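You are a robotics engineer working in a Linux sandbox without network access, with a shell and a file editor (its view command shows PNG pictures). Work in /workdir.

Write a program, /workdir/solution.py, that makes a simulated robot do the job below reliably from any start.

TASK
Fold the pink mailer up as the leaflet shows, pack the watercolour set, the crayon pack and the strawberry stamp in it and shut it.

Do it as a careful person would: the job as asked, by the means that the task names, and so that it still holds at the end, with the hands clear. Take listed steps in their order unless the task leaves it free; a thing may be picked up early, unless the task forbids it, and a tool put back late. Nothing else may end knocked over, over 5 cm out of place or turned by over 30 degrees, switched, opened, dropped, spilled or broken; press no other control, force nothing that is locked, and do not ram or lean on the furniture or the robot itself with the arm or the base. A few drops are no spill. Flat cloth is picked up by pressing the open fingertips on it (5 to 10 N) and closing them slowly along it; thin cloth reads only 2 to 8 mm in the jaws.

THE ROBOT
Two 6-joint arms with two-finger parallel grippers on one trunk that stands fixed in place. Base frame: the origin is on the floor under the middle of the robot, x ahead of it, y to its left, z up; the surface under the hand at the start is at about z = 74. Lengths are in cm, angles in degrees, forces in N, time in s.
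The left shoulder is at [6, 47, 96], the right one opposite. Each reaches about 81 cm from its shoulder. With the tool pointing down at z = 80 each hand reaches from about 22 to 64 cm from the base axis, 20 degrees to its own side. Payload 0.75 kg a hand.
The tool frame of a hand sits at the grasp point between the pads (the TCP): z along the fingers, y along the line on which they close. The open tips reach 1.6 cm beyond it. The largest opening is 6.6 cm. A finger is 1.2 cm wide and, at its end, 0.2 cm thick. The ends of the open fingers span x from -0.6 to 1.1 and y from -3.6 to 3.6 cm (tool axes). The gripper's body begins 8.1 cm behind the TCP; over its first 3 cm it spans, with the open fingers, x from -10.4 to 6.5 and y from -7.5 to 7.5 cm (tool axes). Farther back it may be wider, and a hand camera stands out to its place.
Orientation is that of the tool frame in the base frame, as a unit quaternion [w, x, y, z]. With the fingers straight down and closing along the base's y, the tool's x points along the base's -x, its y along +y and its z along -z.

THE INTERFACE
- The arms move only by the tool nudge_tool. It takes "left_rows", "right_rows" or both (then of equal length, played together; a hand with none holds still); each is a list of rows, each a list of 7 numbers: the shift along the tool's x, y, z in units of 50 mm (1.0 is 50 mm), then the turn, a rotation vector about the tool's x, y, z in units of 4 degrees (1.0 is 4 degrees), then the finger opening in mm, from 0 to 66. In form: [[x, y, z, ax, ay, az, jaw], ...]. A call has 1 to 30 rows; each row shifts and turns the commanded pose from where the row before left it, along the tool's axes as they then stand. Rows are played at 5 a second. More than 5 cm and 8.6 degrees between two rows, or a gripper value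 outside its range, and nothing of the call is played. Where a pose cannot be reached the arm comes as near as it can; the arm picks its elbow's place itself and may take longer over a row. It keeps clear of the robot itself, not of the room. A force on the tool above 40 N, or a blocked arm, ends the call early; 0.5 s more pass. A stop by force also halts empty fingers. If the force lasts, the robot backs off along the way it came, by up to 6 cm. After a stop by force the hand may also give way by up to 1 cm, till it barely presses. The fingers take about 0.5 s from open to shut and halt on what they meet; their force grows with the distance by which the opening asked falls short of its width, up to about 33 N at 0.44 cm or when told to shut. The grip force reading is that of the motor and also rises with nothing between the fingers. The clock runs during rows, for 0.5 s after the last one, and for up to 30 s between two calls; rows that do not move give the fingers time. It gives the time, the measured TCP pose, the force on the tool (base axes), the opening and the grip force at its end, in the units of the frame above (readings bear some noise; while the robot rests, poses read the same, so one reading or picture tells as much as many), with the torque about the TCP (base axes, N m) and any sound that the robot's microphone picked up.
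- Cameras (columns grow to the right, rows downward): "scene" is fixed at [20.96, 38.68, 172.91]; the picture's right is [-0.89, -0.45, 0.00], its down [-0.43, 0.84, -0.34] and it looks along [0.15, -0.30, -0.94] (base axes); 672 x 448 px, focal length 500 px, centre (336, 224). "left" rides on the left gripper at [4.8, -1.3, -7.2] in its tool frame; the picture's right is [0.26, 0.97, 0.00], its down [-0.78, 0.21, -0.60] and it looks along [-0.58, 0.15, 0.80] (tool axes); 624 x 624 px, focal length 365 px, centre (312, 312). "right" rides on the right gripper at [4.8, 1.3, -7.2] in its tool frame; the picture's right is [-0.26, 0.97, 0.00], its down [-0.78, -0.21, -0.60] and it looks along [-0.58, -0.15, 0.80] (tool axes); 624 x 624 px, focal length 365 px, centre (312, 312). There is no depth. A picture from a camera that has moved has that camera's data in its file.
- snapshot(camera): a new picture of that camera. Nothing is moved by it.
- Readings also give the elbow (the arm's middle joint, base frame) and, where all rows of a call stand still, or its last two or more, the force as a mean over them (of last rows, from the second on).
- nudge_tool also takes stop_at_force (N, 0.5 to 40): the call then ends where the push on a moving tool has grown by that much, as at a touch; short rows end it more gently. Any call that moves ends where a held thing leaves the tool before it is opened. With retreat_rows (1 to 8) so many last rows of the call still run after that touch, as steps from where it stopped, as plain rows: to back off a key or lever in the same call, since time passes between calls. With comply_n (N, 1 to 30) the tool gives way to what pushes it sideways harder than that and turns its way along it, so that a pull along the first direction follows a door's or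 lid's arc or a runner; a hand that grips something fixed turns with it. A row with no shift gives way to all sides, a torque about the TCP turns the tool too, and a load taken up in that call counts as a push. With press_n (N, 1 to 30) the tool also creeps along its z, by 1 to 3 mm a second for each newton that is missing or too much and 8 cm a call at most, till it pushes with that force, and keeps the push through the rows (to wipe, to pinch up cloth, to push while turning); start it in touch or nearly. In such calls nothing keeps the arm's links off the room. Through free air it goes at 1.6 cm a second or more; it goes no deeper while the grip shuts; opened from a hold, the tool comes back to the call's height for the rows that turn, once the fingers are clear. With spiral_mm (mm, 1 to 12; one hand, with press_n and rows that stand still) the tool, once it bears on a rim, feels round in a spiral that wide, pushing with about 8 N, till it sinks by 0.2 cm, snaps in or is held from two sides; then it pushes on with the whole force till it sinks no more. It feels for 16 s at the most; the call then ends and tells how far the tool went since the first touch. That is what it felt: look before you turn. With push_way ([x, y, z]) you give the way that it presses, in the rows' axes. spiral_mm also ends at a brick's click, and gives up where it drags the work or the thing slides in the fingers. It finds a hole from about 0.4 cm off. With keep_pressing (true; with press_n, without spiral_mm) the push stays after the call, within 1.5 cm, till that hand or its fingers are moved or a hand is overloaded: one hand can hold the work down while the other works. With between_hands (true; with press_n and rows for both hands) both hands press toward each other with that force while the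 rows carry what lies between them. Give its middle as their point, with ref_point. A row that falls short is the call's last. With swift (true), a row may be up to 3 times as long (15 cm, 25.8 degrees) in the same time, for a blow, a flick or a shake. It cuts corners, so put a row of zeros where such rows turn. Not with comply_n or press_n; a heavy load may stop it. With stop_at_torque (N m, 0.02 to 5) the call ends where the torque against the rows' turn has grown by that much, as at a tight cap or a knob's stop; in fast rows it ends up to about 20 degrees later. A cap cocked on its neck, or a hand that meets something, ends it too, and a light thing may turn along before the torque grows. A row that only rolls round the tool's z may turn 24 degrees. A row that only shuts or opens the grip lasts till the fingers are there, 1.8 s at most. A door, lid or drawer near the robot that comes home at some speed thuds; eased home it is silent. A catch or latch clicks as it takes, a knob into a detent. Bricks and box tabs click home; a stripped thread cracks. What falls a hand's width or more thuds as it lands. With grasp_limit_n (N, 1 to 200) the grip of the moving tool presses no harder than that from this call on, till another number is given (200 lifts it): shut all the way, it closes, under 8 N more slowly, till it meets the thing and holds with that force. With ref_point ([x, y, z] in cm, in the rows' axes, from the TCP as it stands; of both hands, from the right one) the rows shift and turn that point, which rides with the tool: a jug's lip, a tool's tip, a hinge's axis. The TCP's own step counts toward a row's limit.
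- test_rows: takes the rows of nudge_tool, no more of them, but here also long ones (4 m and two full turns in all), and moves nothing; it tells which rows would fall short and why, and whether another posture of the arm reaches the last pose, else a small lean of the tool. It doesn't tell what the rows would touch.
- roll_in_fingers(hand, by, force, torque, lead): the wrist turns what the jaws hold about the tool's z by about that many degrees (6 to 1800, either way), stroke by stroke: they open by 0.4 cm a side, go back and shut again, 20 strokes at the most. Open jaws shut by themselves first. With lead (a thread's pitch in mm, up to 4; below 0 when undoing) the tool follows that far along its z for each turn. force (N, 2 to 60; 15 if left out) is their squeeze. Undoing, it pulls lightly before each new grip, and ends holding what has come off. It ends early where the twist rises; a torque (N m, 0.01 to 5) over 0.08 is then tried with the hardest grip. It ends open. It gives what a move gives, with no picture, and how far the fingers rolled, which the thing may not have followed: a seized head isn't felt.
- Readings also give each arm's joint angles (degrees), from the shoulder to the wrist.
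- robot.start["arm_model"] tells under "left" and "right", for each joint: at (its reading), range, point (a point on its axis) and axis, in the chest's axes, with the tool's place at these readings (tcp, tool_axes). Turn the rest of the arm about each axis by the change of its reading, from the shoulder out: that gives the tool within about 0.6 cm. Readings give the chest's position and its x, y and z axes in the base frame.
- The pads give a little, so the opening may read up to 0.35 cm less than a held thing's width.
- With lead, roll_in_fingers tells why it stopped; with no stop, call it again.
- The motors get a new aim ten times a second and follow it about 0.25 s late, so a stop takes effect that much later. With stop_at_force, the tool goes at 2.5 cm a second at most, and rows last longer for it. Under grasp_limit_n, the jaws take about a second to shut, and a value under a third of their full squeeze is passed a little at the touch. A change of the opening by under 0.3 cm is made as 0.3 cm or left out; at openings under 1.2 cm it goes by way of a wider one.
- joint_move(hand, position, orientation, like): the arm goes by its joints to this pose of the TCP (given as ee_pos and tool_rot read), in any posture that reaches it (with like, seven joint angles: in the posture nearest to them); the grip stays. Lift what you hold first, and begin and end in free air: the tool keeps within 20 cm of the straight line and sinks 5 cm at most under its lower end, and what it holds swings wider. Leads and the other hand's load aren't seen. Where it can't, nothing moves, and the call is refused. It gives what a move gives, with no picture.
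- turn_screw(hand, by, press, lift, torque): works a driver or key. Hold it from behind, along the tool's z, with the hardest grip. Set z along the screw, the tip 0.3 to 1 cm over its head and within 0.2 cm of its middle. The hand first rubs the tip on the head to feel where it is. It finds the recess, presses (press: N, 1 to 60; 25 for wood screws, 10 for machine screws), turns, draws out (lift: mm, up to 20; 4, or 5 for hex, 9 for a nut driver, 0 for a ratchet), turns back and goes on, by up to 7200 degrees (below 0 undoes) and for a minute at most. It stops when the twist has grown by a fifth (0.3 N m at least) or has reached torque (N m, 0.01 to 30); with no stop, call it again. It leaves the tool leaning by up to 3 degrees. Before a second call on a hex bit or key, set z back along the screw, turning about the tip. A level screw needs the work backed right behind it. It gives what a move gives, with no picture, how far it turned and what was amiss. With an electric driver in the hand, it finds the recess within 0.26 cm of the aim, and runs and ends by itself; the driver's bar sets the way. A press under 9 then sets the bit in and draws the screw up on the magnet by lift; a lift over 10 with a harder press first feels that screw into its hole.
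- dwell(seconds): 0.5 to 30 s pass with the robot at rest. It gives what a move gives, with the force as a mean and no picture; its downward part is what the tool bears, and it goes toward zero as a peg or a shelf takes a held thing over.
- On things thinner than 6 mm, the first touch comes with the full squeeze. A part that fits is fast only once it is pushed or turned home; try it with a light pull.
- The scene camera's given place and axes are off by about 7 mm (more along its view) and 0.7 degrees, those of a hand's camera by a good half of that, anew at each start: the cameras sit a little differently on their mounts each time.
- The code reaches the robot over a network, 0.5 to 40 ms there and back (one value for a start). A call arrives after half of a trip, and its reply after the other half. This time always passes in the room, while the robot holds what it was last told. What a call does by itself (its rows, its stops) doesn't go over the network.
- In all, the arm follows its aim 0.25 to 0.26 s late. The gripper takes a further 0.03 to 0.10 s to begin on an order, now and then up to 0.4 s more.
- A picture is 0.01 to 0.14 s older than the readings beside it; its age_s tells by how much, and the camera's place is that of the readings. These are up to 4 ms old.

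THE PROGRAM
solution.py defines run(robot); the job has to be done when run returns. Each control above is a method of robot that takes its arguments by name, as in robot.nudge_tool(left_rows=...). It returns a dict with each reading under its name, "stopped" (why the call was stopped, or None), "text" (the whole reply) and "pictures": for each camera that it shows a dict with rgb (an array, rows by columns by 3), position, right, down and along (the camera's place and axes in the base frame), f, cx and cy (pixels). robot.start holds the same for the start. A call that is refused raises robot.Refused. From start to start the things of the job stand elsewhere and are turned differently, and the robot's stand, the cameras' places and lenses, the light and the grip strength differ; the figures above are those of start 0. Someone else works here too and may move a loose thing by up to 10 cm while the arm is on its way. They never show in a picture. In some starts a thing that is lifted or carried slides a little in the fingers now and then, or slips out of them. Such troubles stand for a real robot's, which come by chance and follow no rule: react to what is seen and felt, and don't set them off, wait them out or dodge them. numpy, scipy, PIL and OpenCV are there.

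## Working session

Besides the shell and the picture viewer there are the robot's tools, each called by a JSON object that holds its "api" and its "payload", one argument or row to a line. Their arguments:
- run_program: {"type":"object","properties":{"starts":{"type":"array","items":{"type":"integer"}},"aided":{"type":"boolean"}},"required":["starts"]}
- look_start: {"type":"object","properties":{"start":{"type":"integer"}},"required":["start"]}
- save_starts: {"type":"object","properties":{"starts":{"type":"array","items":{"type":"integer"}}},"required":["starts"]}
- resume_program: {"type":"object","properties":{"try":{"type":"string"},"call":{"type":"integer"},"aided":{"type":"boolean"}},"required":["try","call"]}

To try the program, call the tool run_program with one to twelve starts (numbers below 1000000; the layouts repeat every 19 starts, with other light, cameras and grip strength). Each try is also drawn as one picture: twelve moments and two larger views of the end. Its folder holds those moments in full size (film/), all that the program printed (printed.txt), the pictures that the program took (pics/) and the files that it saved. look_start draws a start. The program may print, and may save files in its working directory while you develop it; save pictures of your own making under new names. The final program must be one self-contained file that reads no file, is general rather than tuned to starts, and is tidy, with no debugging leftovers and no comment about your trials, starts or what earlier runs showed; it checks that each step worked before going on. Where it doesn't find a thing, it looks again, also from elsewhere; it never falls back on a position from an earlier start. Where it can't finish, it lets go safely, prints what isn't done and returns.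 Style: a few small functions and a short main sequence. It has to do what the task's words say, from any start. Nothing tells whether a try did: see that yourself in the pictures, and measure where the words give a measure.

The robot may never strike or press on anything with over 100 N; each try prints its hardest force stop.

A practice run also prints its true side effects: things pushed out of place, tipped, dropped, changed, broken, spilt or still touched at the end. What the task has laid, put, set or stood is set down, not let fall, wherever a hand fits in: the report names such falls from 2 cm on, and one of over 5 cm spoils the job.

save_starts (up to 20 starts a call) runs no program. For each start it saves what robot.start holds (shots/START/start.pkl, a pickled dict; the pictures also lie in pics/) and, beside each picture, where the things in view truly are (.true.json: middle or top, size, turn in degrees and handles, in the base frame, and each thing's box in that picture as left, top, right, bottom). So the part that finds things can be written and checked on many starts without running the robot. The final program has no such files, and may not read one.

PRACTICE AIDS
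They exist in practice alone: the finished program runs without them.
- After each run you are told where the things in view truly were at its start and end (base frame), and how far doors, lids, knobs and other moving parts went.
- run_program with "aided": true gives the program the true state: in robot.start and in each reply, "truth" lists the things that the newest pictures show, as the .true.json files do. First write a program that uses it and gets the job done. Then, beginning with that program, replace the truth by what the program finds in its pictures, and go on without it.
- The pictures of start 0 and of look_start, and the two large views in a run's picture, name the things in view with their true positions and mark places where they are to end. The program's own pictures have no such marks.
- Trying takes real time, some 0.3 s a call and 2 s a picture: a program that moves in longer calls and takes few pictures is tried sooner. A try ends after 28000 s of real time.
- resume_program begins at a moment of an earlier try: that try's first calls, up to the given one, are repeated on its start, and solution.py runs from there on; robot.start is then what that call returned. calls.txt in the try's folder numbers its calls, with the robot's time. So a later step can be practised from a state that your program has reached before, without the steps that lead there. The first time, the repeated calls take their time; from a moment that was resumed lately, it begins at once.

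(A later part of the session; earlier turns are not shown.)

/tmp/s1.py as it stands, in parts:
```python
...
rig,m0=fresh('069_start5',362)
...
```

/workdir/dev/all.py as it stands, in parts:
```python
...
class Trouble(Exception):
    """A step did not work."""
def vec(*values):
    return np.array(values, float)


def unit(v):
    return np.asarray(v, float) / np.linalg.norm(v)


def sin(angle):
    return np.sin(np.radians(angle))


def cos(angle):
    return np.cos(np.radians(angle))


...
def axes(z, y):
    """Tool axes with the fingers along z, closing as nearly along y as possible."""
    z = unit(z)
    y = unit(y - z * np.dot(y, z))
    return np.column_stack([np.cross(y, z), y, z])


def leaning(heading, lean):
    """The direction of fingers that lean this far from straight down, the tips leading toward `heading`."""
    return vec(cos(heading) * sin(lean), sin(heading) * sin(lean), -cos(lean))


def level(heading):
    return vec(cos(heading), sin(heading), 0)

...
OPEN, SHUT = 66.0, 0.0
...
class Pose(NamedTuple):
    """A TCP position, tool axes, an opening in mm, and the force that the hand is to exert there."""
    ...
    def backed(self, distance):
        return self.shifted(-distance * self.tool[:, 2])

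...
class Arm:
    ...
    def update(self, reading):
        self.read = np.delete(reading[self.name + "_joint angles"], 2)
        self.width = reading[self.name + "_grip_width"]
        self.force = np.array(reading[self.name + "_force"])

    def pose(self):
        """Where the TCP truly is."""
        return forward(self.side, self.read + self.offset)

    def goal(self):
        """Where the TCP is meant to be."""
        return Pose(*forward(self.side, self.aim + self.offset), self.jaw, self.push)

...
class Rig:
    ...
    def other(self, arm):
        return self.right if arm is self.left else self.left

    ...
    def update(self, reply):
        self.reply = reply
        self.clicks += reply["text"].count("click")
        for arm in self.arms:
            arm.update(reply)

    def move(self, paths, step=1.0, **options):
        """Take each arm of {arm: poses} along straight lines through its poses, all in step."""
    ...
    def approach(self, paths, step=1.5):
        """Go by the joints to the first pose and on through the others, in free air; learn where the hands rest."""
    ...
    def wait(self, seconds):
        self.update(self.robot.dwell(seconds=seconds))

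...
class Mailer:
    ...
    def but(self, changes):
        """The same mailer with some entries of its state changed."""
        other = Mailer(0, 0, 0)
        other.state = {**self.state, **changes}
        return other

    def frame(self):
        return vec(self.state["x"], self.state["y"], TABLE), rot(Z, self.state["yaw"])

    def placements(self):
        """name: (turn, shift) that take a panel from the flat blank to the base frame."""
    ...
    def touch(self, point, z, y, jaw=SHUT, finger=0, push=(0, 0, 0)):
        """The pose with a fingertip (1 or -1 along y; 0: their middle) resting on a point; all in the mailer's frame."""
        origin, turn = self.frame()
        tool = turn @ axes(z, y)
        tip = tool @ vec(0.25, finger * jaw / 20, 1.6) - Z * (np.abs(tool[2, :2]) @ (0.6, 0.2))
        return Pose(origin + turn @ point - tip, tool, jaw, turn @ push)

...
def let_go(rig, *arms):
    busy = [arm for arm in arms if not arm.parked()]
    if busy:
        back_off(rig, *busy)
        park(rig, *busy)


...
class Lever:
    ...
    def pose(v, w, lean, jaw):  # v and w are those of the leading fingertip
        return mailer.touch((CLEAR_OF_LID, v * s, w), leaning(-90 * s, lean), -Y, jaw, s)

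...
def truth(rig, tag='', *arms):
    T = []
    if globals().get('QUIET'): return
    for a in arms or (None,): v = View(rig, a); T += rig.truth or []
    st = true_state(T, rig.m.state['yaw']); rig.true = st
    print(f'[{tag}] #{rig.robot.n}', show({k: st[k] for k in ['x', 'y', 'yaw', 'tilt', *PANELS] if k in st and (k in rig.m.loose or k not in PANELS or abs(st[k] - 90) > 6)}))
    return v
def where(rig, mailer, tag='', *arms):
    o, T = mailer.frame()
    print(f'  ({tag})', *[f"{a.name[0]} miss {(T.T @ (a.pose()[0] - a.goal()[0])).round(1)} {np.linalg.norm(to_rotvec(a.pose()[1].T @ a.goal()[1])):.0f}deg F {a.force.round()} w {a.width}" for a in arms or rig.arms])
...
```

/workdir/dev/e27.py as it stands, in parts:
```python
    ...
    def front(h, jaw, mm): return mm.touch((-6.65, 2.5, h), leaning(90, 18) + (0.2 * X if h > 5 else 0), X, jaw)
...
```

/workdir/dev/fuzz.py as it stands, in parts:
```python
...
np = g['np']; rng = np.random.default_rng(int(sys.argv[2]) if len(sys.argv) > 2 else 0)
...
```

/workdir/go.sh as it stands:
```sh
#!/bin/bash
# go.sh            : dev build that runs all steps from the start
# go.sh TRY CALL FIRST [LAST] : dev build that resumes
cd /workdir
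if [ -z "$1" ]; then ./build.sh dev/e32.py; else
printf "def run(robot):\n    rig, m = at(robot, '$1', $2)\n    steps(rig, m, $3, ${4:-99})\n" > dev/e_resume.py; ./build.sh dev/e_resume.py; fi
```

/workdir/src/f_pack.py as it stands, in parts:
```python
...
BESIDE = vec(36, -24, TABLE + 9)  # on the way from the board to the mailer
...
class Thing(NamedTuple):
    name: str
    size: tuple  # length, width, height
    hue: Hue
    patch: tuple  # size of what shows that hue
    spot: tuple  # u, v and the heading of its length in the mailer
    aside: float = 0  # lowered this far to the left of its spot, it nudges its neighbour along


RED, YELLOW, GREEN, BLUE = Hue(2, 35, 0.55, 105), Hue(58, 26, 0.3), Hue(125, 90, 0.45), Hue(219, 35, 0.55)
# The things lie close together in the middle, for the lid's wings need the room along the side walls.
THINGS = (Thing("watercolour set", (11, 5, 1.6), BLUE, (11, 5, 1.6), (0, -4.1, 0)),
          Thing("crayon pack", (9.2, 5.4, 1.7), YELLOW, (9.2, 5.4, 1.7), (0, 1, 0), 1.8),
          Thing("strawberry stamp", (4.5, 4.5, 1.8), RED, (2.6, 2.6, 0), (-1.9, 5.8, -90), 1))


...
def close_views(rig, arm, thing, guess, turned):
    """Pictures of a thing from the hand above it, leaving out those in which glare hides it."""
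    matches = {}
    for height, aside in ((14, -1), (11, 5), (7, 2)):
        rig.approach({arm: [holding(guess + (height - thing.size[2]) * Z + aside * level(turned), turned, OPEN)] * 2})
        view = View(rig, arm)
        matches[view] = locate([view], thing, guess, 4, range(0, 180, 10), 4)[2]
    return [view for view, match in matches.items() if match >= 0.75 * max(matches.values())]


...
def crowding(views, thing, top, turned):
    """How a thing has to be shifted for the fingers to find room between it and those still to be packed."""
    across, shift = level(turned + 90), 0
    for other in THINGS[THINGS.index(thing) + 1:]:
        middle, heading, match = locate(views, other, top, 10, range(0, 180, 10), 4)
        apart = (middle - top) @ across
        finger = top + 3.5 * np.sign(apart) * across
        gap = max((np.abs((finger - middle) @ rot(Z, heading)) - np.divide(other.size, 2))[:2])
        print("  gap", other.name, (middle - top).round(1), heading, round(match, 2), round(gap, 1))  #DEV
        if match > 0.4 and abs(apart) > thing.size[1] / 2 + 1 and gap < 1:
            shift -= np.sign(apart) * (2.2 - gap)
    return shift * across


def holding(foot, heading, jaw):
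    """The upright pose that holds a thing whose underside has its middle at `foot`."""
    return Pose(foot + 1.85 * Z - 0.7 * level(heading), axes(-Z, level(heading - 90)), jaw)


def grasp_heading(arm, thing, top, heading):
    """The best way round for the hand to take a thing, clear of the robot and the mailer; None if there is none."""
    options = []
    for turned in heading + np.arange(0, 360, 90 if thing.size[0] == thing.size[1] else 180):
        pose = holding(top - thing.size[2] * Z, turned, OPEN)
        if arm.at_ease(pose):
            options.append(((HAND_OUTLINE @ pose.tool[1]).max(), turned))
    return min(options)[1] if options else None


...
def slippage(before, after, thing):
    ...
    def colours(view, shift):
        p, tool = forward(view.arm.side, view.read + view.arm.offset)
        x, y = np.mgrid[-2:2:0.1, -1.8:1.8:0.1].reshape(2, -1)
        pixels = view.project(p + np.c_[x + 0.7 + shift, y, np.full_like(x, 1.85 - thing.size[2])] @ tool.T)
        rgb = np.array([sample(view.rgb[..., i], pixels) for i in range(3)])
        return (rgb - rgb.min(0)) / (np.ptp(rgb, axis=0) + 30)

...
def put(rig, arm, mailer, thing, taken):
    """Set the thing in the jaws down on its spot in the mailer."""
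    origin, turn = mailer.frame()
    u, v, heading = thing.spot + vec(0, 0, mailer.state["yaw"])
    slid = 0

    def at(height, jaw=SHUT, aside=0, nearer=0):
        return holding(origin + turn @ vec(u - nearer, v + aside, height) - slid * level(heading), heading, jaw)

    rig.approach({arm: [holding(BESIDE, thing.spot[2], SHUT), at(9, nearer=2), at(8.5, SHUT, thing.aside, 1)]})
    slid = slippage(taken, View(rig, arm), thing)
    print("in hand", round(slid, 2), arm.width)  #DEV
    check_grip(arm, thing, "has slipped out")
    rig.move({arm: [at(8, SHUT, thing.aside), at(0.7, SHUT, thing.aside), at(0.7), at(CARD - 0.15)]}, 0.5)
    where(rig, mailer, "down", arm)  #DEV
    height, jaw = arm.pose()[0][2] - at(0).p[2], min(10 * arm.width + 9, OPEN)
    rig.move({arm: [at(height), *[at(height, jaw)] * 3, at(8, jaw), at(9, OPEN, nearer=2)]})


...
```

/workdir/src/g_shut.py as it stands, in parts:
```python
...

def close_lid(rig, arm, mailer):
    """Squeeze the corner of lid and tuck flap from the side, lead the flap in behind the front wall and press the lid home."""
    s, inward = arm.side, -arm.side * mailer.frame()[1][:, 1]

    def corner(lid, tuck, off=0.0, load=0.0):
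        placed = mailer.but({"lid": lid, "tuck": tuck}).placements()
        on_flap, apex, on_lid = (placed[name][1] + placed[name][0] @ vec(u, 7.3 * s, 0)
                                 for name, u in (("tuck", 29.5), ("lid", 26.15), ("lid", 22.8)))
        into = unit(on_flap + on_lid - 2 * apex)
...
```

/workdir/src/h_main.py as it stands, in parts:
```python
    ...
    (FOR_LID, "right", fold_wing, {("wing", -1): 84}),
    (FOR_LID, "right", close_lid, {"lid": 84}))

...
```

```bash
cd /workdir && for d in runs/116_start* runs/114_start* runs/112_start*; do grep '^\[look\]' $d/log.txt | tail -1 | cut -c1-200; done; sed -n 110,330p src/c_vision.py
```

```text
[look] #483 t=1244 x=38.7(!38.1) y=-0.1 yaw=3 lid=90 tuck=90 Lw=94 Rw=90 e=0.91
[look] #491 t=1258 x=38.5 y=-0.4 yaw=4 lid=90 tuck=90 Lw=97(!92) Rw=98 e=0.93
[look] #483 t=1244 x=38.3 y=-0.2 yaw=4 lid=88 tuck=90 Lw=95 Rw=98 e=0.94
[look] #478 t=1245 x=39.5 y=-0.3 yaw=4 lid=90 tuck=90 Lw=88 Rw=98(!92) e=0.93
[look] #491 t=1274 x=38.5 y=-0.0 yaw=3 lid=90 tuck=90 Lw=94 Rw=97 e=0.97
[look] #484 t=1257 x=38.2 y=-0.2 yaw=5 lid=90 tuck=90 Lw=96 Rw=99(!94) e=0.92
[look] #482 t=1242 x=38.7 y=-0.3(!0.2) yaw=2 lid=90 tuck=90 Lw=97 Rw=98 e=0.85
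[look] #523 t=1303 x=39.8 y=-0.4 yaw=5 lid=88 tuck=90 Lw=95 Rw=90 e=0.88
[look] #495 t=1283 x=38.6 y=-0.4 yaw=3 lid=89 tuck=90 Lw=95 Rw=91 e=0.93
[look] #492 t=1259 x=38.2(!37.7) y=-0.4 yaw=2 lid=89 tuck=90 Lw=94 Rw=91 e=0.91
[look] #499 t=1270 x=39.1 y=-0.0 yaw=5 lid=89 tuck=90 Lw=94 Rw=98(!92) e=0.93
[look] #491 t=1260 x=38.5 y=-0.1 yaw=2 lid=89 tuck=90 Lw=100(!95) Rw=97 e=0.92
[look] #487 t=1256 x=38.4 y=-0.4 yaw=2 lid=89 tuck=90 Lw=91 Rw=90 e=0.90
[look] #486 t=1246 x=38.6 y=-0.2 yaw=5 lid=89 tuck=90 Lw=98 Rw=99 e=0.96
[look] #484 t=1241 x=38.6 y=-0.1 yaw=2 lid=90 tuck=90 Lw=96 Rw=97 e=0.98
[look] #87 t=203 x=29.5(!28.8) y=11.3 yaw=-5 Lw=23(!53) e=1.00
[look] #531 t=1346 x=38.9(!39.4) y=0.2 yaw=2 lid=90 tuck=90 Lw=87 Rw=97 e=0.87
[look] #517 t=1295 x=39.0 y=-0.5 yaw=3 lid=89 tuck=90 Lw=102(!95) Rw=97 e=0.89
[look] #477 t=1241 x=39.0 y=-0.3(!0.2) yaw=4 lid=90 tuck=90 Lw=96 Rw=98 e=0.90
[look] #488 t=1262 x=39.6 y=-0.4 yaw=5 lid=90 tuck=90 Lw=96 Rw=90(!97) e=0.92
[look] #501 t=1275 x=38.4 y=-0.5 yaw=3 lid=89 tuck=90 Lw=104(!95) Rw=96 e=0.93
[look] #502 t=1265 x=39.0 y=0.1 yaw=4 lid=89 tuck=90 Lw=97 Rw=90 e=0.92
[look] #510 t=1307 x=39.5 y=-0.1 yaw=6 lid=88 tuck=90 Lw=92 Rw=98 e=0.96
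[look] #489 t=1274 x=39.6 y=0.2 yaw=5 lid=89 tuck=90 Lw=97 Rw=91(!97) e=0.90
[look] #508 t=1308 x=38.5 y=-0.2 yaw=1 lid=90 tuck=90 Lw=96 Rw=99(!94) e=0.90
[look] #491 t=1262 x=38.8 y=-0.5 yaw=2 lid=90 tuck=90 Lw=102(!94) Rw=97 e=0.89
[look] #500 t=1289 x=38.5 y=-0.0 yaw=6 lid=89 tuck=90 Lw=92 Rw=87(!94) e=0.94
[look] #475 t=1232 x=38.7(!38.1) y=-0.4 yaw=3 lid=90 tuck=90 Lw=92 Rw=96 e=0.92
[look] #499 t=1276 x=38.2 y=0.4 yaw=5 lid=89 tuck=90 Lw=92 Rw=97 e=0.96
[look] #531 t=1346 x=38.6 y=-0.4 yaw=3 lid=90 tuck=82 Lw=99(!94) Rw=97 e=0.93
class View:
    """A picture, and the calibrated camera that took it."""

    def __init__(self, rig, arm=None):
        name = arm.name if arm else "scene"
        reply = rig.robot.snapshot(camera=name)
        picture = reply["pictures"][name]
        rig.truth = self.truth = reply.get("truth")  #DEV
        self.rig, self.arm, self.rgb, self.f = rig, arm, picture["rgb"], picture["f"]
        self.centre = vec(picture["cx"], picture["cy"]) - 0.5
        self.given = np.array(picture["position"]), axes(picture["along"], np.array(picture["down"]))
        self.read = arm.read.copy() if arm else None
        self.aim()

    def aim(self):
        """Work out the camera's true place and axes from the present calibration."""
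        if self.arm:
            mirror = vec(1, self.arm.side, 1)
            p, tool = forward(self.arm.side, self.read + self.arm.offset)
            self.place = p + tool @ (CAMERA_PLACE * mirror + self.arm.mount[:3])
            self.axes = tool @ from_rotvec(self.arm.mount[3:]) @ (
                CAMERA_AXES * mirror[:, None] * vec(self.arm.side, 1, 1))
        else:
            self.place = self.given[0] + self.rig.scene_mount[:3]
            self.axes = from_rotvec(self.rig.scene_mount[3:]) @ self.given[1]

    def depth(self, points):
        return (points - self.place) @ self.axes[:, 2]

    def project(self, points):
        seen = (points - self.place) @ self.axes
        return seen[..., :2] / np.maximum(seen[..., 2:], 0.5) * self.f + self.centre

    def colours(self):
        """How pink each pixel is (below 0: the blue table), and whether it shows something other than the robot."""
        r, g, b = cv2.split(cv2.GaussianBlur(self.rgb.astype(np.float32), (0, 0), 0.8))
        pink = np.minimum(r - g, r + b - 2 * g + 10) / (r + g + b + 60)
        return pink, (r + g + b > 330) | (b - r > 0.09 * (r + g + b) + 12) | (pink > 0.075) & (r - g > 20)

    def votes(self):
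        """1 where the picture is pink, 0 on the robot and -1 elsewhere."""
        pink, clear = self.colours()
        return np.where(pink > 0.04, 1, -1).astype(np.float32) * clear

    def plan(self, image, height, middle, reach, scale):
        """An image of this view as seen from above on a level plane: rows along x, columns along y."""
        ticks = np.arange(-reach * scale, reach * scale + 1) / scale
        x, y = np.meshgrid(ticks + middle[0], ticks + middle[1], indexing="ij")
        points = np.stack([x, y, np.full_like(x, height)], -1)
        pixels = np.where(self.depth(points)[..., None] > 1, self.project(points), -9).astype(np.float32)
        return cv2.remap(image, pixels[..., 0], pixels[..., 1], cv2.INTER_LINEAR)

    def silhouette(self, mailer):
        mask = np.zeros(self.rgb.shape[:2], np.uint8)
        for i, outline in enumerate(mailer.outlines()):
            if self.depth(outline).min() > 0.5 or i < len(PANELS):
                corners = np.clip(self.project(in_front(outline, self)), -3e3, 3e3)
                if len(corners) > 2 and (i < len(PANELS) or not mailer.state["front"]):
                    cv2.fillPoly(mask, [np.round(corners * 8).astype(np.int32)], int(i < len(PANELS)), shift=3)
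        return mask


def in_front(outline, view, near=2.0):
    """The part of a polygon that lies in front of the camera."""
    kept, depth = [], view.depth(outline) - near
    for a, b, da, db in zip(outline, np.roll(outline, -1, 0), depth, np.roll(depth, -1)):
        if da > 0:
            kept.append(a)
        if da * db < 0:
            kept.append(a + (b - a) * da / (da - db))
    return np.reshape(kept, (-1, 3))


def sample(image, pixels):
    return map_coordinates(image, [pixels[..., 1], pixels[..., 0]], order=1, output=np.float32)


def match_edges(view, mailer, reach):
    """Seek the mailer's outline within `reach` pixels of where it is expected: (samples, pixels, normals)."""
    corners, points = np.vstack(mailer.outlines()), mailer.edge_points()
    pixels = view.project(points)
    along = view.project(points + (corners[EDGE_TO] - corners[EDGE_FROM]) * 0.01) - pixels
    normals = along[:, ::-1] * vec(1, -1) / (np.linalg.norm(along, axis=1, keepdims=True) + 1e-9)
    mask = view.silhouette(mailer)
    sides = sample(mask, pixels - 2 * normals) - sample(mask, pixels + 2 * normals)
    inside = np.all((pixels > 4) & (pixels < np.array(mask.shape[::-1]) - 5), axis=1)
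    index = np.flatnonzero((np.abs(sides) > 0.7) & inside & (view.depth(points) > 3))
    normals = normals[index] * np.sign(sides[index])[:, None]
    steps = np.arange(-reach - 4, reach + 5)
    lines = pixels[index, None] + normals[:, None] * steps[:, None]
    pink, clear = (sample(image, lines) for image in view.colours())
    fits = (pink[:, 1:-7] > 0.045) & (clear[:, 1:-7] > 0.9) & (
        (pink[:, 7:-1] < 0.02) & (clear[:, 7:-1] > 0.9) | (pink[:, 6:-2] < 0.0) & (clear[:, 6:-2] > 0.9))
    drop = (pink[:, 2:-6] + pink[:, 3:-5] - pink[:, 5:-3] - pink[:, 6:-2]) / 2
    score = drop * fits / (1 + (steps[4:-4] / reach) ** 2)
    best, rows = np.clip(score.argmax(1), 1, 2 * reach - 1), np.arange(len(index))
    before, at, after = (np.maximum(drop[rows, best + k], 0) for k in (-1, 0, 1))
    shift = steps[4:-4][best] + (after - before) / (before + at + after + 1e-9)
    found = score.max(1) > 0.03
    return index[found], (pixels[index] + normals * shift[:, None])[found], normals[found]


def fit_edges(views, mailer, start, spread, apply, reaches, extra=lambda: ()):
    """Adjust values, which `apply` puts into effect, till the outline matches. Gives the pixel errors left."""
    values = start
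    for reach in reaches:
        apply(values)
        matches = [match_edges(view, mailer, reach) for view in views]

        def errors(trial):
            apply(trial)
            points = mailer.edge_points()
            return np.concatenate([((view.project(points[index]) - pixels) * normals).sum(1)
                                   for view, (index, pixels, normals) in zip(views, matches)])

        def cost(trial):
            e = errors(trial) / max(reach / 5, 1)
            return np.r_[np.sign(e) * np.sqrt(np.log1p(e * e)), (trial - start) / spread * 2, extra()]

        values = least_squares(cost, values, x_scale=spread, max_nfev=8).x
    return errors(values)


def fit_mailer(views, mailer, spread, reaches=(30, 18, 10, 6, 4)):
    """Refine those entries of the mailer's state that `spread` names, each uncertain by about that much."""
    def apply(values):
        mailer.state.update(zip(spread, values))

    start = vec(*(mailer.state[name] for name in spread))
    return fit_edges(views, mailer, start, vec(*spread.values()), apply, reaches)


def scan(views, mailer, choices):
    """Set entries of the state, one by one, to that choice with which the mailer covers the most pink and the least else."""
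    votes = [view.votes() for view in views]

    def merit(name, value):
        shapes = (view.silhouette(mailer.but({name: value})) for view in views)
        return sum(cv2.mean(vote, shape)[0] * cv2.countNonZero(shape) for vote, shape in zip(votes, shapes))

    for name, values in choices.items():
        mailer.state[name] = max(values, key=lambda value: merit(name, value) - 3 * abs(value - mailer.state[name]))


def seek(view, mailer, reach=80):
    """If the mailer's silhouette covers clearly more pink when shifted or turned, put it there."""
    votes, middle = np.pad(view.votes(), reach), mailer.frame()[0] + 4 * Z
    pixels_per_cm = (view.project(middle + np.array([X, Y])) - view.project(middle)).T
    shape = view.silhouette(mailer)
    best = (shape * view.votes()).sum() + 0.15 * shape.sum(), {}
    for yaw in mailer.state["yaw"] + np.arange(-60, 61, 6):
        shape = view.silhouette(mailer.but({"yaw": yaw})).astype(np.float32)
        _, score, _, pixel = cv2.minMaxLoc(cv2.matchTemplate(votes, shape, cv2.TM_CCORR))
        if score > best[0]:
            x, y = middle[:2] + np.linalg.solve(pixels_per_cm, vec(*pixel) - reach)
            best = score, {"x": x, "y": y, "yaw": yaw}
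    if best[1]: print("MOVED", np.round(list(best[1].values()), 1), np.round([mailer.state[k] for k in ("x", "y", "yaw")], 1))  #DEV
    mailer.state.update(best[1])


def wall_angles(view, mailer):
    """How far front and back wall are folded, told by the ends of the left ears as the hand that holds them sees them."""
    origin, turn = mailer.frame()
    w, u = np.mgrid[2.2:4.9:0.05, -3.5:3.5:0.02]
    grey, leans = cv2.GaussianBlur(view.rgb.sum(2, dtype=np.float32), (0, 0), 1), np.arange(-24, 24.1, 0.25)

    def edges(lean):
        points = np.stack([u + (w - 4) * sin(lean) / cos(lean), np.full_like(u, 11.3), w], -1)
        rows = sample(grey, view.project(origin + points @ turn.T))
        return np.mean((np.abs(np.diff(rows)) / (rows[:, 1:] + 30) * (rows[:, 1:] * rows[:, :-1] > 0)) ** 0.25, axis=0)

    strength, found = np.array([edges(lean) for lean in leans]), []
    for _ in range(2):
        row, column = np.unravel_index(strength.argmax(), strength.shape)
        found.append((column, leans[row]))
        strength[:, max(column - 29, 0):column + 29] = 0
    (_, front), (_, back) = sorted(found)
    walls_seen(view, mailer, 90 + front, 90 - back)  #DEV
    return 90 + front, 90 - back


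def find_blank(view):
    """Match the flat blank's shape against the pink in the scene picture."""
    scale, middle, reach = 2, (38, 5), 70
    pink, clear = view.colours()
    votes = view.plan(np.where(pink > 0.05, 1, -1).astype(np.float32) * clear, TABLE, middle, reach, scale)
    best = (0, None)
    for yaw in range(-180, 180, 3):
        shape = np.zeros((72 * scale + 1,) * 2, np.float32)
        for outline in Mailer(36, 36, yaw).outlines()[:len(PANELS)]:
            cv2.fillPoly(shape, [np.round(outline[:, 1::-1] * scale).astype(np.int32)], 1)
        shape = 2 * shape - cv2.dilate(shape, np.ones((9, 9)))
        _, score, _, (column, row) = cv2.minMaxLoc(cv2.matchTemplate(votes, shape, cv2.TM_CCORR))
        if score > best[0]:
            best = score, Mailer(middle[0] - reach + row / scale + 36, middle[1] - reach + column / scale + 36, yaw)
    return best[1] if best[0] > 600 * scale ** 2 else None


FINGERTIPS = np.array([[0.82, -3.3, 1.6], [0.82, 3.3, 1.6]])  # the corners next to the camera, with open jaws


def find_fingertips(views):
    """The pixels of both fingertips: the fingers are what stays dark in all of one hand's pictures."""
    dark = cv2.GaussianBlur(np.max([view.rgb for view in views], axis=(0, 3)), (0, 0), 0.8) < 120
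    rows, columns = np.nonzero(dark)
    pixels, side, found = np.c_[columns, rows].astype(float), views[0].arm.side, []
    for tip, way in zip(expected_fingertips(views[0])[::side], (vec(0.7 * side, -0.7), vec(-0.15 * side, -1))):
        near = pixels[np.linalg.norm(pixels - tip, axis=1) < 70]
        found.append(near[np.argsort(near @ way)[-3:]].mean(0) + way if len(near) > 3 else tip)
    return np.array(found[::side])


def expected_fingertips(view):
    p, tool = forward(view.arm.side, view.read + view.arm.offset)
    return view.project(p + FINGERTIPS @ tool.T)


def calibrate(rig, mailer, views):
    """Fit the joints' offsets, the cameras' mounts and the blank's place to pictures of the flat blank."""
    own = [[view for view in views if view.arm is arm] for arm in rig.arms]
    tips = [find_fingertips(group) for group in own]
```

```bash
cd /workdir && python3 - <<'EOF'
import re
p='src/f_pack.py'; s=open(p).read()
def rep(a,b,n=1):
    global s
    assert s.count(a)==n, (a, s.count(a))
    s=s.replace(a,b)
rep("""    aside: float = 0  # lowered this far to the left of its spot, it nudges its neighbour along
""","""    aside: tuple  # lowered this far (u, v) from its spot, it is then slid up to the back wall or to its neighbour
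    lead: float = 0.7  # how far its middle is held ahead of the TCP, which keeps the hand clear of the lid
""")
rep("""# The things lie close together in the middle, for the lid's wings need the room along the side walls.
THINGS = (Thing("watercolour set", (11, 5, 1.6), BLUE, (11, 5, 1.6), (0, -4.1, 0)),
          Thing("crayon pack", (9.2, 5.4, 1.7), YELLOW, (9.2, 5.4, 1.7), (0, 1, 0), 1.8),
          Thing("strawberry stamp", (4.5, 4.5, 1.8), RED, (2.6, 2.6, 0), (-1.9, 5.8, -90), 1))
""","""# The things lie close together, for the lid's wings and tuck flap need the room along the side walls and the front.
THINGS = (Thing("watercolour set", (11, 5, 1.6), BLUE, (11, 5, 1.6), (1.3, -4.1, 0), (-1.2, 0), 1.5),
          Thing("crayon pack", (9.2, 5.4, 1.7), YELLOW, (9.2, 5.4, 1.7), (0.2, 1.15, 0), (0, 1.8)),
          Thing("strawberry stamp", (4.5, 4.5, 1.8), RED, (2.6, 2.6, 0), (-1.9, 5.95, -90), (0, 1)))
""")
rep("holding(guess + (height","holding(thing, guess + (height")
rep("finger = top + 3.5 * np.sign(apart) * across","finger = top - thing.lead * level(turned) + 3.5 * np.sign(apart) * across")
rep("def holding(foot, heading, jaw):","def holding(thing, foot, heading, jaw):")
rep("foot + 1.85 * Z - 0.7 * level(heading)","foot + 1.85 * Z - thing.lead * level(heading)")
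rep("holding(top - thing.size[2] * Z","holding(thing, top - thing.size[2] * Z",2)
rep("x + 0.7 + shift","x + thing.lead + shift")
rep("""    u, v, heading = thing.spot + vec(0, 0, mailer.state["yaw"])
    slid = 0

    def at(height, jaw=SHUT, aside=0, nearer=0):
        return holding(origin + turn @ vec(u - nearer, v + aside, height) - slid * level(heading), heading, jaw)

    rig.approach({arm: [holding(BESIDE, thing.spot[2], SHUT), at(9, nearer=2), at(8.5, SHUT, thing.aside, 1)]})
""","""    spot, heading, slid = vec(*thing.spot[:2]), thing.spot[2] + mailer.state["yaw"], 0

    def at(height, jaw=SHUT, aside=(0, 0), nearer=0):
        foot = origin + turn @ (vec(*spot + aside, height) - nearer * X)
        return holding(thing, foot - slid * level(heading), heading, jaw)

    rig.approach({arm: [holding(thing, BESIDE, thing.spot[2], SHUT), at(9, nearer=2), at(8.5, SHUT, thing.aside, 1)]})
""")
open(p,'w').write(s)

p='src/g_shut.py'; s=open(p).read()
i=s.index('def close_lid')
s=s[:i]+'''def lead_tuck_in(rig, arm, mailer):
    """Squeeze the corner of lid and tuck flap from the side and lead the flap in behind the front wall."""
    s, inward = arm.side, -arm.side * mailer.frame()[1][:, 1]

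    def corner(lid, tuck, off=0.0, load=0.0):
        placed = mailer.but({"lid": lid, "tuck": tuck}).placements()
        on_flap, apex, on_lid = (placed[name][1] + placed[name][0] @ vec(u, 7.3 * s, 0)
                                 for name, u in (("tuck", 29.5), ("lid", 26.15), ("lid", 22.8)))
        into = unit(on_flap + on_lid - 2 * apex)
        tool = axes(cos(23) * inward + sin(23) * into, (on_flap - on_lid) * s)
        return Pose((on_flap + on_lid) / 2 - off * into - tool @ vec(-0.35, 0, 1.6), tool,
                    min(10 * np.linalg.norm(on_flap - on_lid), OPEN), -load * Z)

    lid, tuck = mailer.state["lid"], mailer.state["tuck"]
    rig.approach({arm: [corner(lid, tuck, 2).backed(8), corner(lid, tuck, 1.5)]})
    rig.move({arm: [corner(lid, tuck), corner(lid, 80, 0, 1.5), corner(lid + 3, 100, 0, 3), corner(lid + 8, 118, 0, 3)]}, 0.4)
    truth(rig, "wrapped", None); where(rig, mailer, rig.reply.get("right_finger_force"), arm)  #DEV
    rig.move({arm: [corner(angle, 118, 0, 2.5) for angle in np.linspace(lid + 8, 50, 6)]}, 0.6)
    truth(rig, "over", None); where(rig, mailer, rig.reply.get("right_finger_force"), arm)  #DEV
    rig.move({arm: [corner(angle, 118, 0, 2.5)._replace(jaw=27) for angle in (50, 50, 50, 60, 72)]}, 0.5, grasp_limit_n=6)
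    truth(rig, "in", None); where(rig, mailer, "", arm)  #DEV
    if arm.pose()[0][2] > arm.goal().p[2] + 1:
        rig.move({arm: [corner(60, 100), corner(40, 80), corner(20, 60, 1.5)]}, grasp_limit_n=200)
        raise Trouble("the tuck flap has met the front wall")


def close_lid(rig, arm, mailer):
    """Lead the tuck flap in, unless it is in already, and press the lid home."""
    def on_top(height, load=0):
        s = arm.side
        return mailer.touch((-2.5, 7.3 * s, height), leaning(-90 * s, 58), -X * s, OPEN, -s, (0, 0, -load))

    let_go(rig, rig.other(arm))
    if mailer.state["lid"] < 70:
        lead_tuck_in(rig, arm, mailer)
    else:
        rig.approach({arm: [on_top(16).backed(8), on_top(13)]})
    rig.move({arm: [on_top(9.2, 1.5)]}, 0.4, grasp_limit_n=200)
    truth(rig, "taken", None); where(rig, mailer, "", arm)  #DEV
    rig.move({arm: [on_top(7.1, 2), on_top(7, 7)]}, 0.4)
    rig.wait(8)
    truth(rig, "pressed", None); where(rig, mailer, "", arm)  #DEV
    rig.move({arm: [on_top(7.3), on_top(10), on_top(16).backed(8)]})
    mailer.state.update(lid=90, tuck=90)
'''
open(p,'w').write(s)
p='src/h_main.py'; s=open(p).read()
rep('{"lid": 84}','{"lid": 86}')
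open(p,'w').write(s)
EOF
./go.sh; cat dev/fuzz.py | head -50; grep -h "^\[pressed\]" -A1 runs/116_start*/log.txt | grep miss
```

```text
"""dry runs with the mailer anywhere within tolerance and random joint offsets: lists what can't be reached"""
import sys, os, io, contextlib, traceback, collections
os.makedirs('/tmp/dry', exist_ok=True); os.chdir('/tmp/dry')
g = {'__name__': 'sol', 'DRY': True}
exec(compile(open('/workdir/solution.py').read(), 'solution.py', 'exec'), g)
np = g['np']; rng = np.random.default_rng(int(sys.argv[2]) if len(sys.argv) > 2 else 0)
class Fake:
    start = {}; Refused = Exception
    def __getattr__(self, n): return lambda **k: {}
worst = {}; STAGE = ['']
def play(self, tracks, **o):
    fr = [f for f in traceback.extract_stack() if f.filename == 'solution.py' and f.name not in ('move', 'approach', 'park', 'run', 'steps', 'fold', 'take_hold', 'let_go', 'bring')][-2:]
    tag = STAGE[0] + ' ' + '/'.join(f'{f.name}:{f.lineno}' for f in fr)
    for arm, track in tracks.items():
        Q = np.array([t[0] for t in track]); d = np.minimum(Q - g['JOINT_LOW'], g['JOINT_HIGH'] - Q)
        j = int(d.min(0).argmin()); key = (tag, arm.name, j + 1); worst[key] = min(worst.get(key, 99), d.min())
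        q, jaw, arm.push = track[-1]; arm.aim = arm.read = q; arm.jaw = jaw; arm.width = jaw / 10 or 4.98
    self.reply = {'text': '', 'stopped': None}
g["Rig"].align = lambda s: None; g["Rig"].play = play; g['Rig'].update = lambda s, r: None
for n in ('truth', 'relook', 'checkpoint', 'where', 'check', 'report', '_save'): g[n] = lambda *a, **k: None
LOOK = {}
def look(rig, m, *creases):
    for c in creases:
        if LOOK.get(c): m.state[c] = LOOK[c].pop(0)
g['look'] = look; g.update(g.get('DRY_STUBS', {}))
_bring = g['bring']
def bring(rig, m, goal):
    was = [m.state[k] for k in g['PLACE']]; _bring(rig, m, goal)
    if was != [m.state[k] for k in g['PLACE']] or rng.random() < 0.2: m.state.update(zip(g['PLACE'], np.array(goal) + np.clip(rng.normal(0, 1, 3), -0.99, 0.99) * g['TOLERANCE']))
g['bring'] = bring
def pr(*a, **k):
    if a and a[0] == '==': STAGE[0] = str(a[1])
g['print'] = pr
fails = collections.defaultdict(list)
def failed(rig, e):
    tb = [f for f in traceback.extract_tb(e.__traceback__) if f.name not in ('move', 'approach', 'reach', 'fold', 'take_hold', '<listcomp>', '<dictcomp>', 'bring')]
    fails[STAGE[0] + ' ' + '/'.join(f'{f.name}:{f.lineno}' for f in tb)].append((str(e)[4:], np.round([rig.m.state[k] for k in g['PLACE']], 1).tolist()))
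    raise Skip
class Skip(Exception): pass
g['failed'] = failed
N = int(sys.argv[1]) if len(sys.argv) > 1 else 10
for i in range(N):
    rig, m = g['restore'](Fake(), '/workdir/runs/017_start5/ck_ready.pkl'); g['park'](rig, *rig.arms)
    for a in rig.arms: a.offset = rng.normal(0, 1, 6) * (0.8, 0.5, 0.5, 2.5, 1.5, 2.5)
    LOOK.update({k: list(v) for k, v in g['DRY_LOOK'].items()})
    try: g['steps'](rig, m)
    except Skip: pass
    except g['Trouble'] as e:
        with contextlib.suppress(Skip): failed(rig, e)
for k, v in fails.items(): print('FAIL', k, len(v), v[:2])
  () r miss [ 0.2 -0.2 -0.4] 1deg F [-2. -0. 15.] w 6.59
  () r miss [ 0.2  0.1 -0.6] 2deg F [ 0.  1. 14.] w 6.6
  () r miss [-0.  -0.2 -0.5] 2deg F [ 2.  2. 15.] w 6.59
  () r miss [ 0.2 -0.3 -0.5] 2deg F [ 2.  2. 15.] w 6.59
  () r miss [-0.1 -0.4 -0.3] 1deg F [-0. -0. 12.] w 6.6
  () r miss [ 0.2 -0.2 -0.4] 2deg F [ 1.  2. 13.] w 6.6
  () r miss [-0.  -0.1 -0.6] 1deg F [ 0.  1. 10.] w 6.58
  () r miss [-0.1 -0.1 -0.6] 1deg F [ 0.  1. 12.] w 6.58
  () r miss [ 0.1 -0.4 -0.5] 2deg F [ 1. -0. 13.] w 6.58
  () r miss [-0.3 -0.2 -0.4] 1deg F [ 1.  1. 13.] w 6.55
  () r miss [ 0.2 -0.5 -0.6] 2deg F [ 1.  1. 15.] w 6.57
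  () r miss [ 0.1 -0.3 -0.4] 1deg F [ 1.  0. 15.] w 6.58
```

```bash
cd /workdir && timeout 500 python3 dev/fuzz.py 12 2>&1 | tail -12
```

```text
(no output)
```

{"api": "run_program", "payload": {
  "starts": [204,87,77,115,118,102,113,88,212,213,214,215],
  "aided": true
}}

```text
start 204: the program ran to its end; ended at 1228 s after 476 calls; force stops 0; side effects: none; picture: runs/122_start204/film.png
truly, at the start (base frame, cm): pink mailer middle [29.1, 3.0, 74.1], turned -109.0 degrees; watercolour set middle [39.3, -29.3, 75.7], turned -90.0 degrees; pink mailer inside top [29.5, 2.9, 74.3], turned -109.0 degrees; crayon pack middle [30.5, -29.6, 75.7], turned -85.0 degrees; strawberry stamp middle [48.1, -29.0, 75.8], turned -83.0 degrees; prize board middle [39.3, -29.3, 74.4], turned -88.0 degrees; pink mailer back wall middle [38.6, -0.3, 74.1], turned to -0.0 degrees (shut 90.0, open 0.0); pink mailer front wall middle [19.7, 6.3, 74.1], turned to 0.0 degrees (shut 90.0, open 0.0); pink mailer right outer wall middle [24.4, -10.5, 74.1], turned to 0.0 degrees (shut 90.0, open 0.0); pink mailer right back ear middle [34.0, -13.0, 74.1], turned to 0.0 degrees (shut 90.0, open 0.0); pink mailer right front ear middle [15.3, -6.5, 74.1], turned to -0.0 degrees (shut 90.0, open 0.0); pink mailer right wall top middle [23.2, -14.0, 74.1], turned to 0.0 degrees (shut 90.0, open 0.0); pink mailer left outer wall middle [33.8, 16.4, 74.1], turned to 0.0 degrees (shut 90.0, open 0.0); pink mailer left back ear middle [43.0, 12.4, 74.1], turned to 0.0 degrees (shut 90.0, open 0.0); pink mailer right inner wall middle [21.9, -17.5, 74.1], turned to 0.0 degrees (shut 90.0, open 0.0); pink mailer left front ear middle [24.2, 19.0, 74.1], turned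 to -0.0 degrees (shut 90.0, open 0.0)
truly, at the end (base frame, cm): prize board middle [39.3, -29.3, 74.4], turned -88.0 degrees; pink mailer right wall top middle [38.9, -10.8, 80.9], turned to 93.7 degrees (shut 90.0, open 0.0); pink mailer left wall top middle [37.6, 10.2, 80.9], turned to 94.8 degrees (shut 90.0, open 0.0); pink mailer right outer wall middle [38.9, -11.1, 77.6], turned to 89.6 degrees (shut 90.0, open 0.0); pink mailer right inner wall middle [38.8, -10.4, 77.6], turned to 85.7 degrees (shut 90.0, open 0.0); pink mailer left outer wall middle [37.6, 10.6, 77.6], turned to 89.6 degrees (shut 90.0, open 0.0); pink mailer right lid wing middle [38.8, -9.8, 78.2], turned to 93.3 degrees (shut 90.0, open 0.0); pink mailer left inner wall middle [37.6, 9.8, 77.5], turned to 84.6 degrees (shut 90.0, open 0.0); pink mailer left lid wing middle [37.7, 9.2, 78.2], turned to 95.0 degrees (shut 90.0, open 0.0)
truly, parts that move: pink mailer back wall turns from 90 (shut) to 0 (open) degrees: -0 at the start, -0 to 91.1 on the way, 91.1 at the end; pink mailer front wall turns from 90 (shut) to 0 (open) degrees: 0 at the start, 0 to 149.8 on the way, 89.2 at the end; pink mailer right outer wall turns from 90 (shut) to 0 (open) degrees: 0 at the start, -0.8 to 90.4 on the way, 89.6 at the end; pink mailer right back ear turns from 90 (shut) to 0 (open) degrees: 0 at the start, -3.4 to 141 on the way, 89.6 at the end; pink mailer right front ear turns from 90 (shut) to 0 (open) degrees: -0 at the start, -39.1 to 144 on the way, 89.6 at the end; pink mailer right wall top turns from 90 (shut) to 0 (open) degrees: 0 at the start, -1 to 98 on the way, 93.7 at the end; pink mailer left outer wall turns from 90 (shut) to 0 (open) degrees: 0 at the start, -0.1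 to 90.4 on the way, 89.6 at the end; pink mailer left back ear turns from 90 (shut) to 0 (open) degrees: 0 at the start, -3.4 to 142.7 on the way, 89.6 at the end

start 87: the program ran to its end; ended at 1258 s after 488 calls; force stops 0; side effects: none; picture: runs/122_start87/film.png
truly, at the start (base frame, cm): pink mailer middle [32.0, -2.0, 74.2], turned -90.0 degrees; watercolour set middle [42.6, -29.1, 75.7], turned 112.0 degrees; pink mailer inside top [32.4, -2.0, 74.3], turned -90.0 degrees; crayon pack middle [50.6, -25.6, 75.8], turned 117.0 degrees; strawberry stamp middle [34.5, -32.6, 75.8], turned 119.0 degrees; pink mailer right inner wall middle [32.1, -23.7, 74.2], turned to -0.0 degrees (shut 90.0, open 0.0); prize board middle [42.6, -29.1, 74.5], turned 114.0 degrees; pink mailer right wall top middle [32.1, -20.0, 74.2], turned to -0.0 degrees (shut 90.0, open 0.0); pink mailer right outer wall middle [32.0, -16.3, 74.2], turned to 0.0 degrees (shut 90.0, open 0.0); pink mailer right front ear middle [22.1, -15.6, 74.2], turned to -0.0 degrees (shut 90.0, open 0.0); pink mailer right back ear middle [42.0, -15.5, 74.2], turned to 0.0 degrees (shut 90.0, open 0.0); pink mailer front wall middle [22.0, -2.1, 74.2], turned to 0.0 degrees (shut 90.0, open 0.0); pink mailer left outer wall middle [31.9, 12.2, 74.2], turned to 0.0 degrees (shut 90.0, open 0.0); pink mailer left front ear middle [22.0, 11.4, 74.2], turned to -0.0 degrees (shut 90.0, open 0.0); pink mailer back wall middle [42.1, -2.0, 74.1], turned to 0.0 degrees (shut 90.0, open 0.0); pink mailer left wall top middle [31.9, 15.9, 74.2], turned to -0.0 degrees (shut 90.0, open 0.0)
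truly, at the end (base frame, cm): prize board middle [42.7, -27.8, 74.4], turned 108.0 degrees; pink mailer right wall top middle [38.4, -10.7, 80.9], turned to 93.3 degrees (shut 90.0, open 0.0); pink mailer left wall top middle [37.4, 10.3, 80.9], turned to 94.4 degrees (shut 90.0, open 0.0); pink mailer right outer wall middle [38.4, -11.0, 77.6], turned to 89.6 degrees (shut 90.0, open 0.0); pink mailer right inner wall middle [38.4, -10.3, 77.6], turned to 86.0 degrees (shut 90.0, open 0.0); pink mailer right lid wing middle [38.4, -9.7, 78.2], turned to 94.7 degrees (shut 90.0, open 0.0); pink mailer left outer wall middle [37.4, 10.6, 77.6], turned to 89.6 degrees (shut 90.0, open 0.0); pink mailer left inner wall middle [37.4, 9.9, 77.5], turned to 85.0 degrees (shut 90.0, open 0.0); pink mailer left lid wing middle [37.5, 9.3, 78.2], turned to 93.5 degrees (shut 90.0, open 0.0)
truly, parts that move: pink mailer right inner wall turns from 90 (shut) to 0 (open) degrees: -0 at the start, -0.1 to 109.5 on the way, 86 at the end; pink mailer right wall top turns from 90 (shut) to 0 (open) degrees: -0 at the start, -1.1 to 99.2 on the way, 93.3 at the end; pink mailer right outer wall turns from 90 (shut) to 0 (open) degrees: 0 at the start, -2.6 to 90.4 on the way, 89.6 at the end; pink mailer right front ear turns from 90 (shut) to 0 (open) degrees: -0 at the start, -54.4 to 143.9 on the way, 89.6 at the end; pink mailer right back ear turns from 90 (shut) to 0 (open) degrees: 0 at the start, -4.2 to 142.6 on the way, 89.6 at the end; pink mailer front wall turns from 90 (shut) to 0 (open) degrees: 0 at the start, 0 to 153.9 on the way, 89.2 at the end; pink mailer left outer wall turns from 90 (shut) to 0 (open) degrees: 0 at the start, -1 to 90.4 on the way,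 89.6 at the end; pink mailer left front ear turns from 90 (shut) to 0 (open) degrees: -0 at the start, -54.4 to 143.1 on the way, 89.6 at the end

start 77: the program ran to its end; ended at 1303 s after 501 calls; force stops 0; side effects: none; picture: runs/122_start77/film.png
truly, at the start (base frame, cm): pink mailer middle [37.8, 14.6, 74.1], turned -66.0 degrees; watercolour set middle [57.0, -29.6, 75.7], turned 93.0 degrees; pink mailer inside top [38.2, 14.8, 74.3], turned -66.0 degrees; crayon pack middle [65.7, -28.8, 75.7], turned 98.0 degrees; strawberry stamp middle [48.2, -30.4, 75.8], turned 100.0 degrees; pink mailer right inner wall middle [46.4, -5.3, 74.1], turned to 0.0 degrees (shut 90.0, open 0.0); pink mailer right front ear middle [34.1, -1.7, 74.1], turned to -0.0 degrees (shut 90.0, open 0.0); pink mailer right wall top middle [45.0, -1.9, 74.1], turned to 0.0 degrees (shut 90.0, open 0.0); pink mailer front wall middle [28.6, 10.6, 74.1], turned to 0.0 degrees (shut 90.0, open 0.0); pink mailer right outer wall middle [43.5, 1.5, 74.1], turned to 0.0 degrees (shut 90.0, open 0.0); prize board middle [57.0, -29.6, 74.4], turned 95.0 degrees; pink mailer left front ear middle [23.3, 23.0, 74.1], turned to -0.0 degrees (shut 90.0, open 0.0); pink mailer right back ear middle [52.3, 6.2, 74.1], turned to 0.0 degrees (shut 90.0, open 0.0); pink mailer left outer wall middle [32.1, 27.7, 74.1], turned to 0.0 degrees (shut 90.0, open 0.0); pink mailer back wall middle [47.0, 18.6, 74.1], turned to -0.0 degrees (shut 90.0, open 0.0); pink mailer left wall top middle [30.6, 31.1, 74.1], turned to 0.0 degrees (shut 90.0, open 0.0)
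truly, at the end (base frame, cm): prize board middle [56.9, -29.6, 74.4], turned 95.0 degrees; pink mailer right wall top middle [38.7, -10.7, 80.9], turned to 93.3 degrees (shut 90.0, open 0.0); pink mailer left wall top middle [37.2, 10.3, 80.9], turned to 93.1 degrees (shut 90.0, open 0.0); pink mailer right outer wall middle [38.8, -11.0, 77.6], turned to 89.6 degrees (shut 90.0, open 0.0); pink mailer left outer wall middle [37.1, 10.6, 77.6], turned to 89.6 degrees (shut 90.0, open 0.0); pink mailer right inner wall middle [38.7, -10.3, 77.6], turned to 86.1 degrees (shut 90.0, open 0.0); pink mailer right lid wing middle [38.7, -9.6, 78.2], turned to 95.0 degrees (shut 90.0, open 0.0); pink mailer left inner wall middle [37.2, 9.9, 77.6], turned to 86.3 degrees (shut 90.0, open 0.0); pink mailer left lid wing middle [37.2, 9.3, 78.2], turned to 93.1 degrees (shut 90.0, open 0.0)
truly, parts that move: pink mailer right inner wall turns from 90 (shut) to 0 (open) degrees: 0 at the start, 0 to 109.5 on the way, 86.1 at the end; pink mailer right front ear turns from 90 (shut) to 0 (open) degrees: -0 at the start, -40.3 to 140.9 on the way, 89.6 at the end; pink mailer right wall top turns from 90 (shut) to 0 (open) degrees: 0 at the start, -0.9 to 98.2 on the way, 93.3 at the end; pink mailer front wall turns from 90 (shut) to 0 (open) degrees: 0 at the start, 0 to 150.1 on the way, 89.2 at the end; pink mailer right outer wall turns from 90 (shut) to 0 (open) degrees: 0 at the start, -2.7 to 91 on the way, 89.6 at the end; pink mailer left front ear turns from 90 (shut) to 0 (open) degrees: -0 at the start, -40.3 to 142.1 on the way, 89.6 at the end; pink mailer right back ear turns from 90 (shut) to 0 (open) degrees: 0 at the start, -5 to 140.6 on the way, 89.6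 at the end; pink mailer left outer wall turns from 90 (shut) to 0 (open) degrees: 0 at the start, 0 to 90.4 on the way, 89.6 at the end

start 115: the program ran to its end; ended at 1255 s after 482 calls; force stops 0; side effects: none; picture: runs/122_start115/film.png
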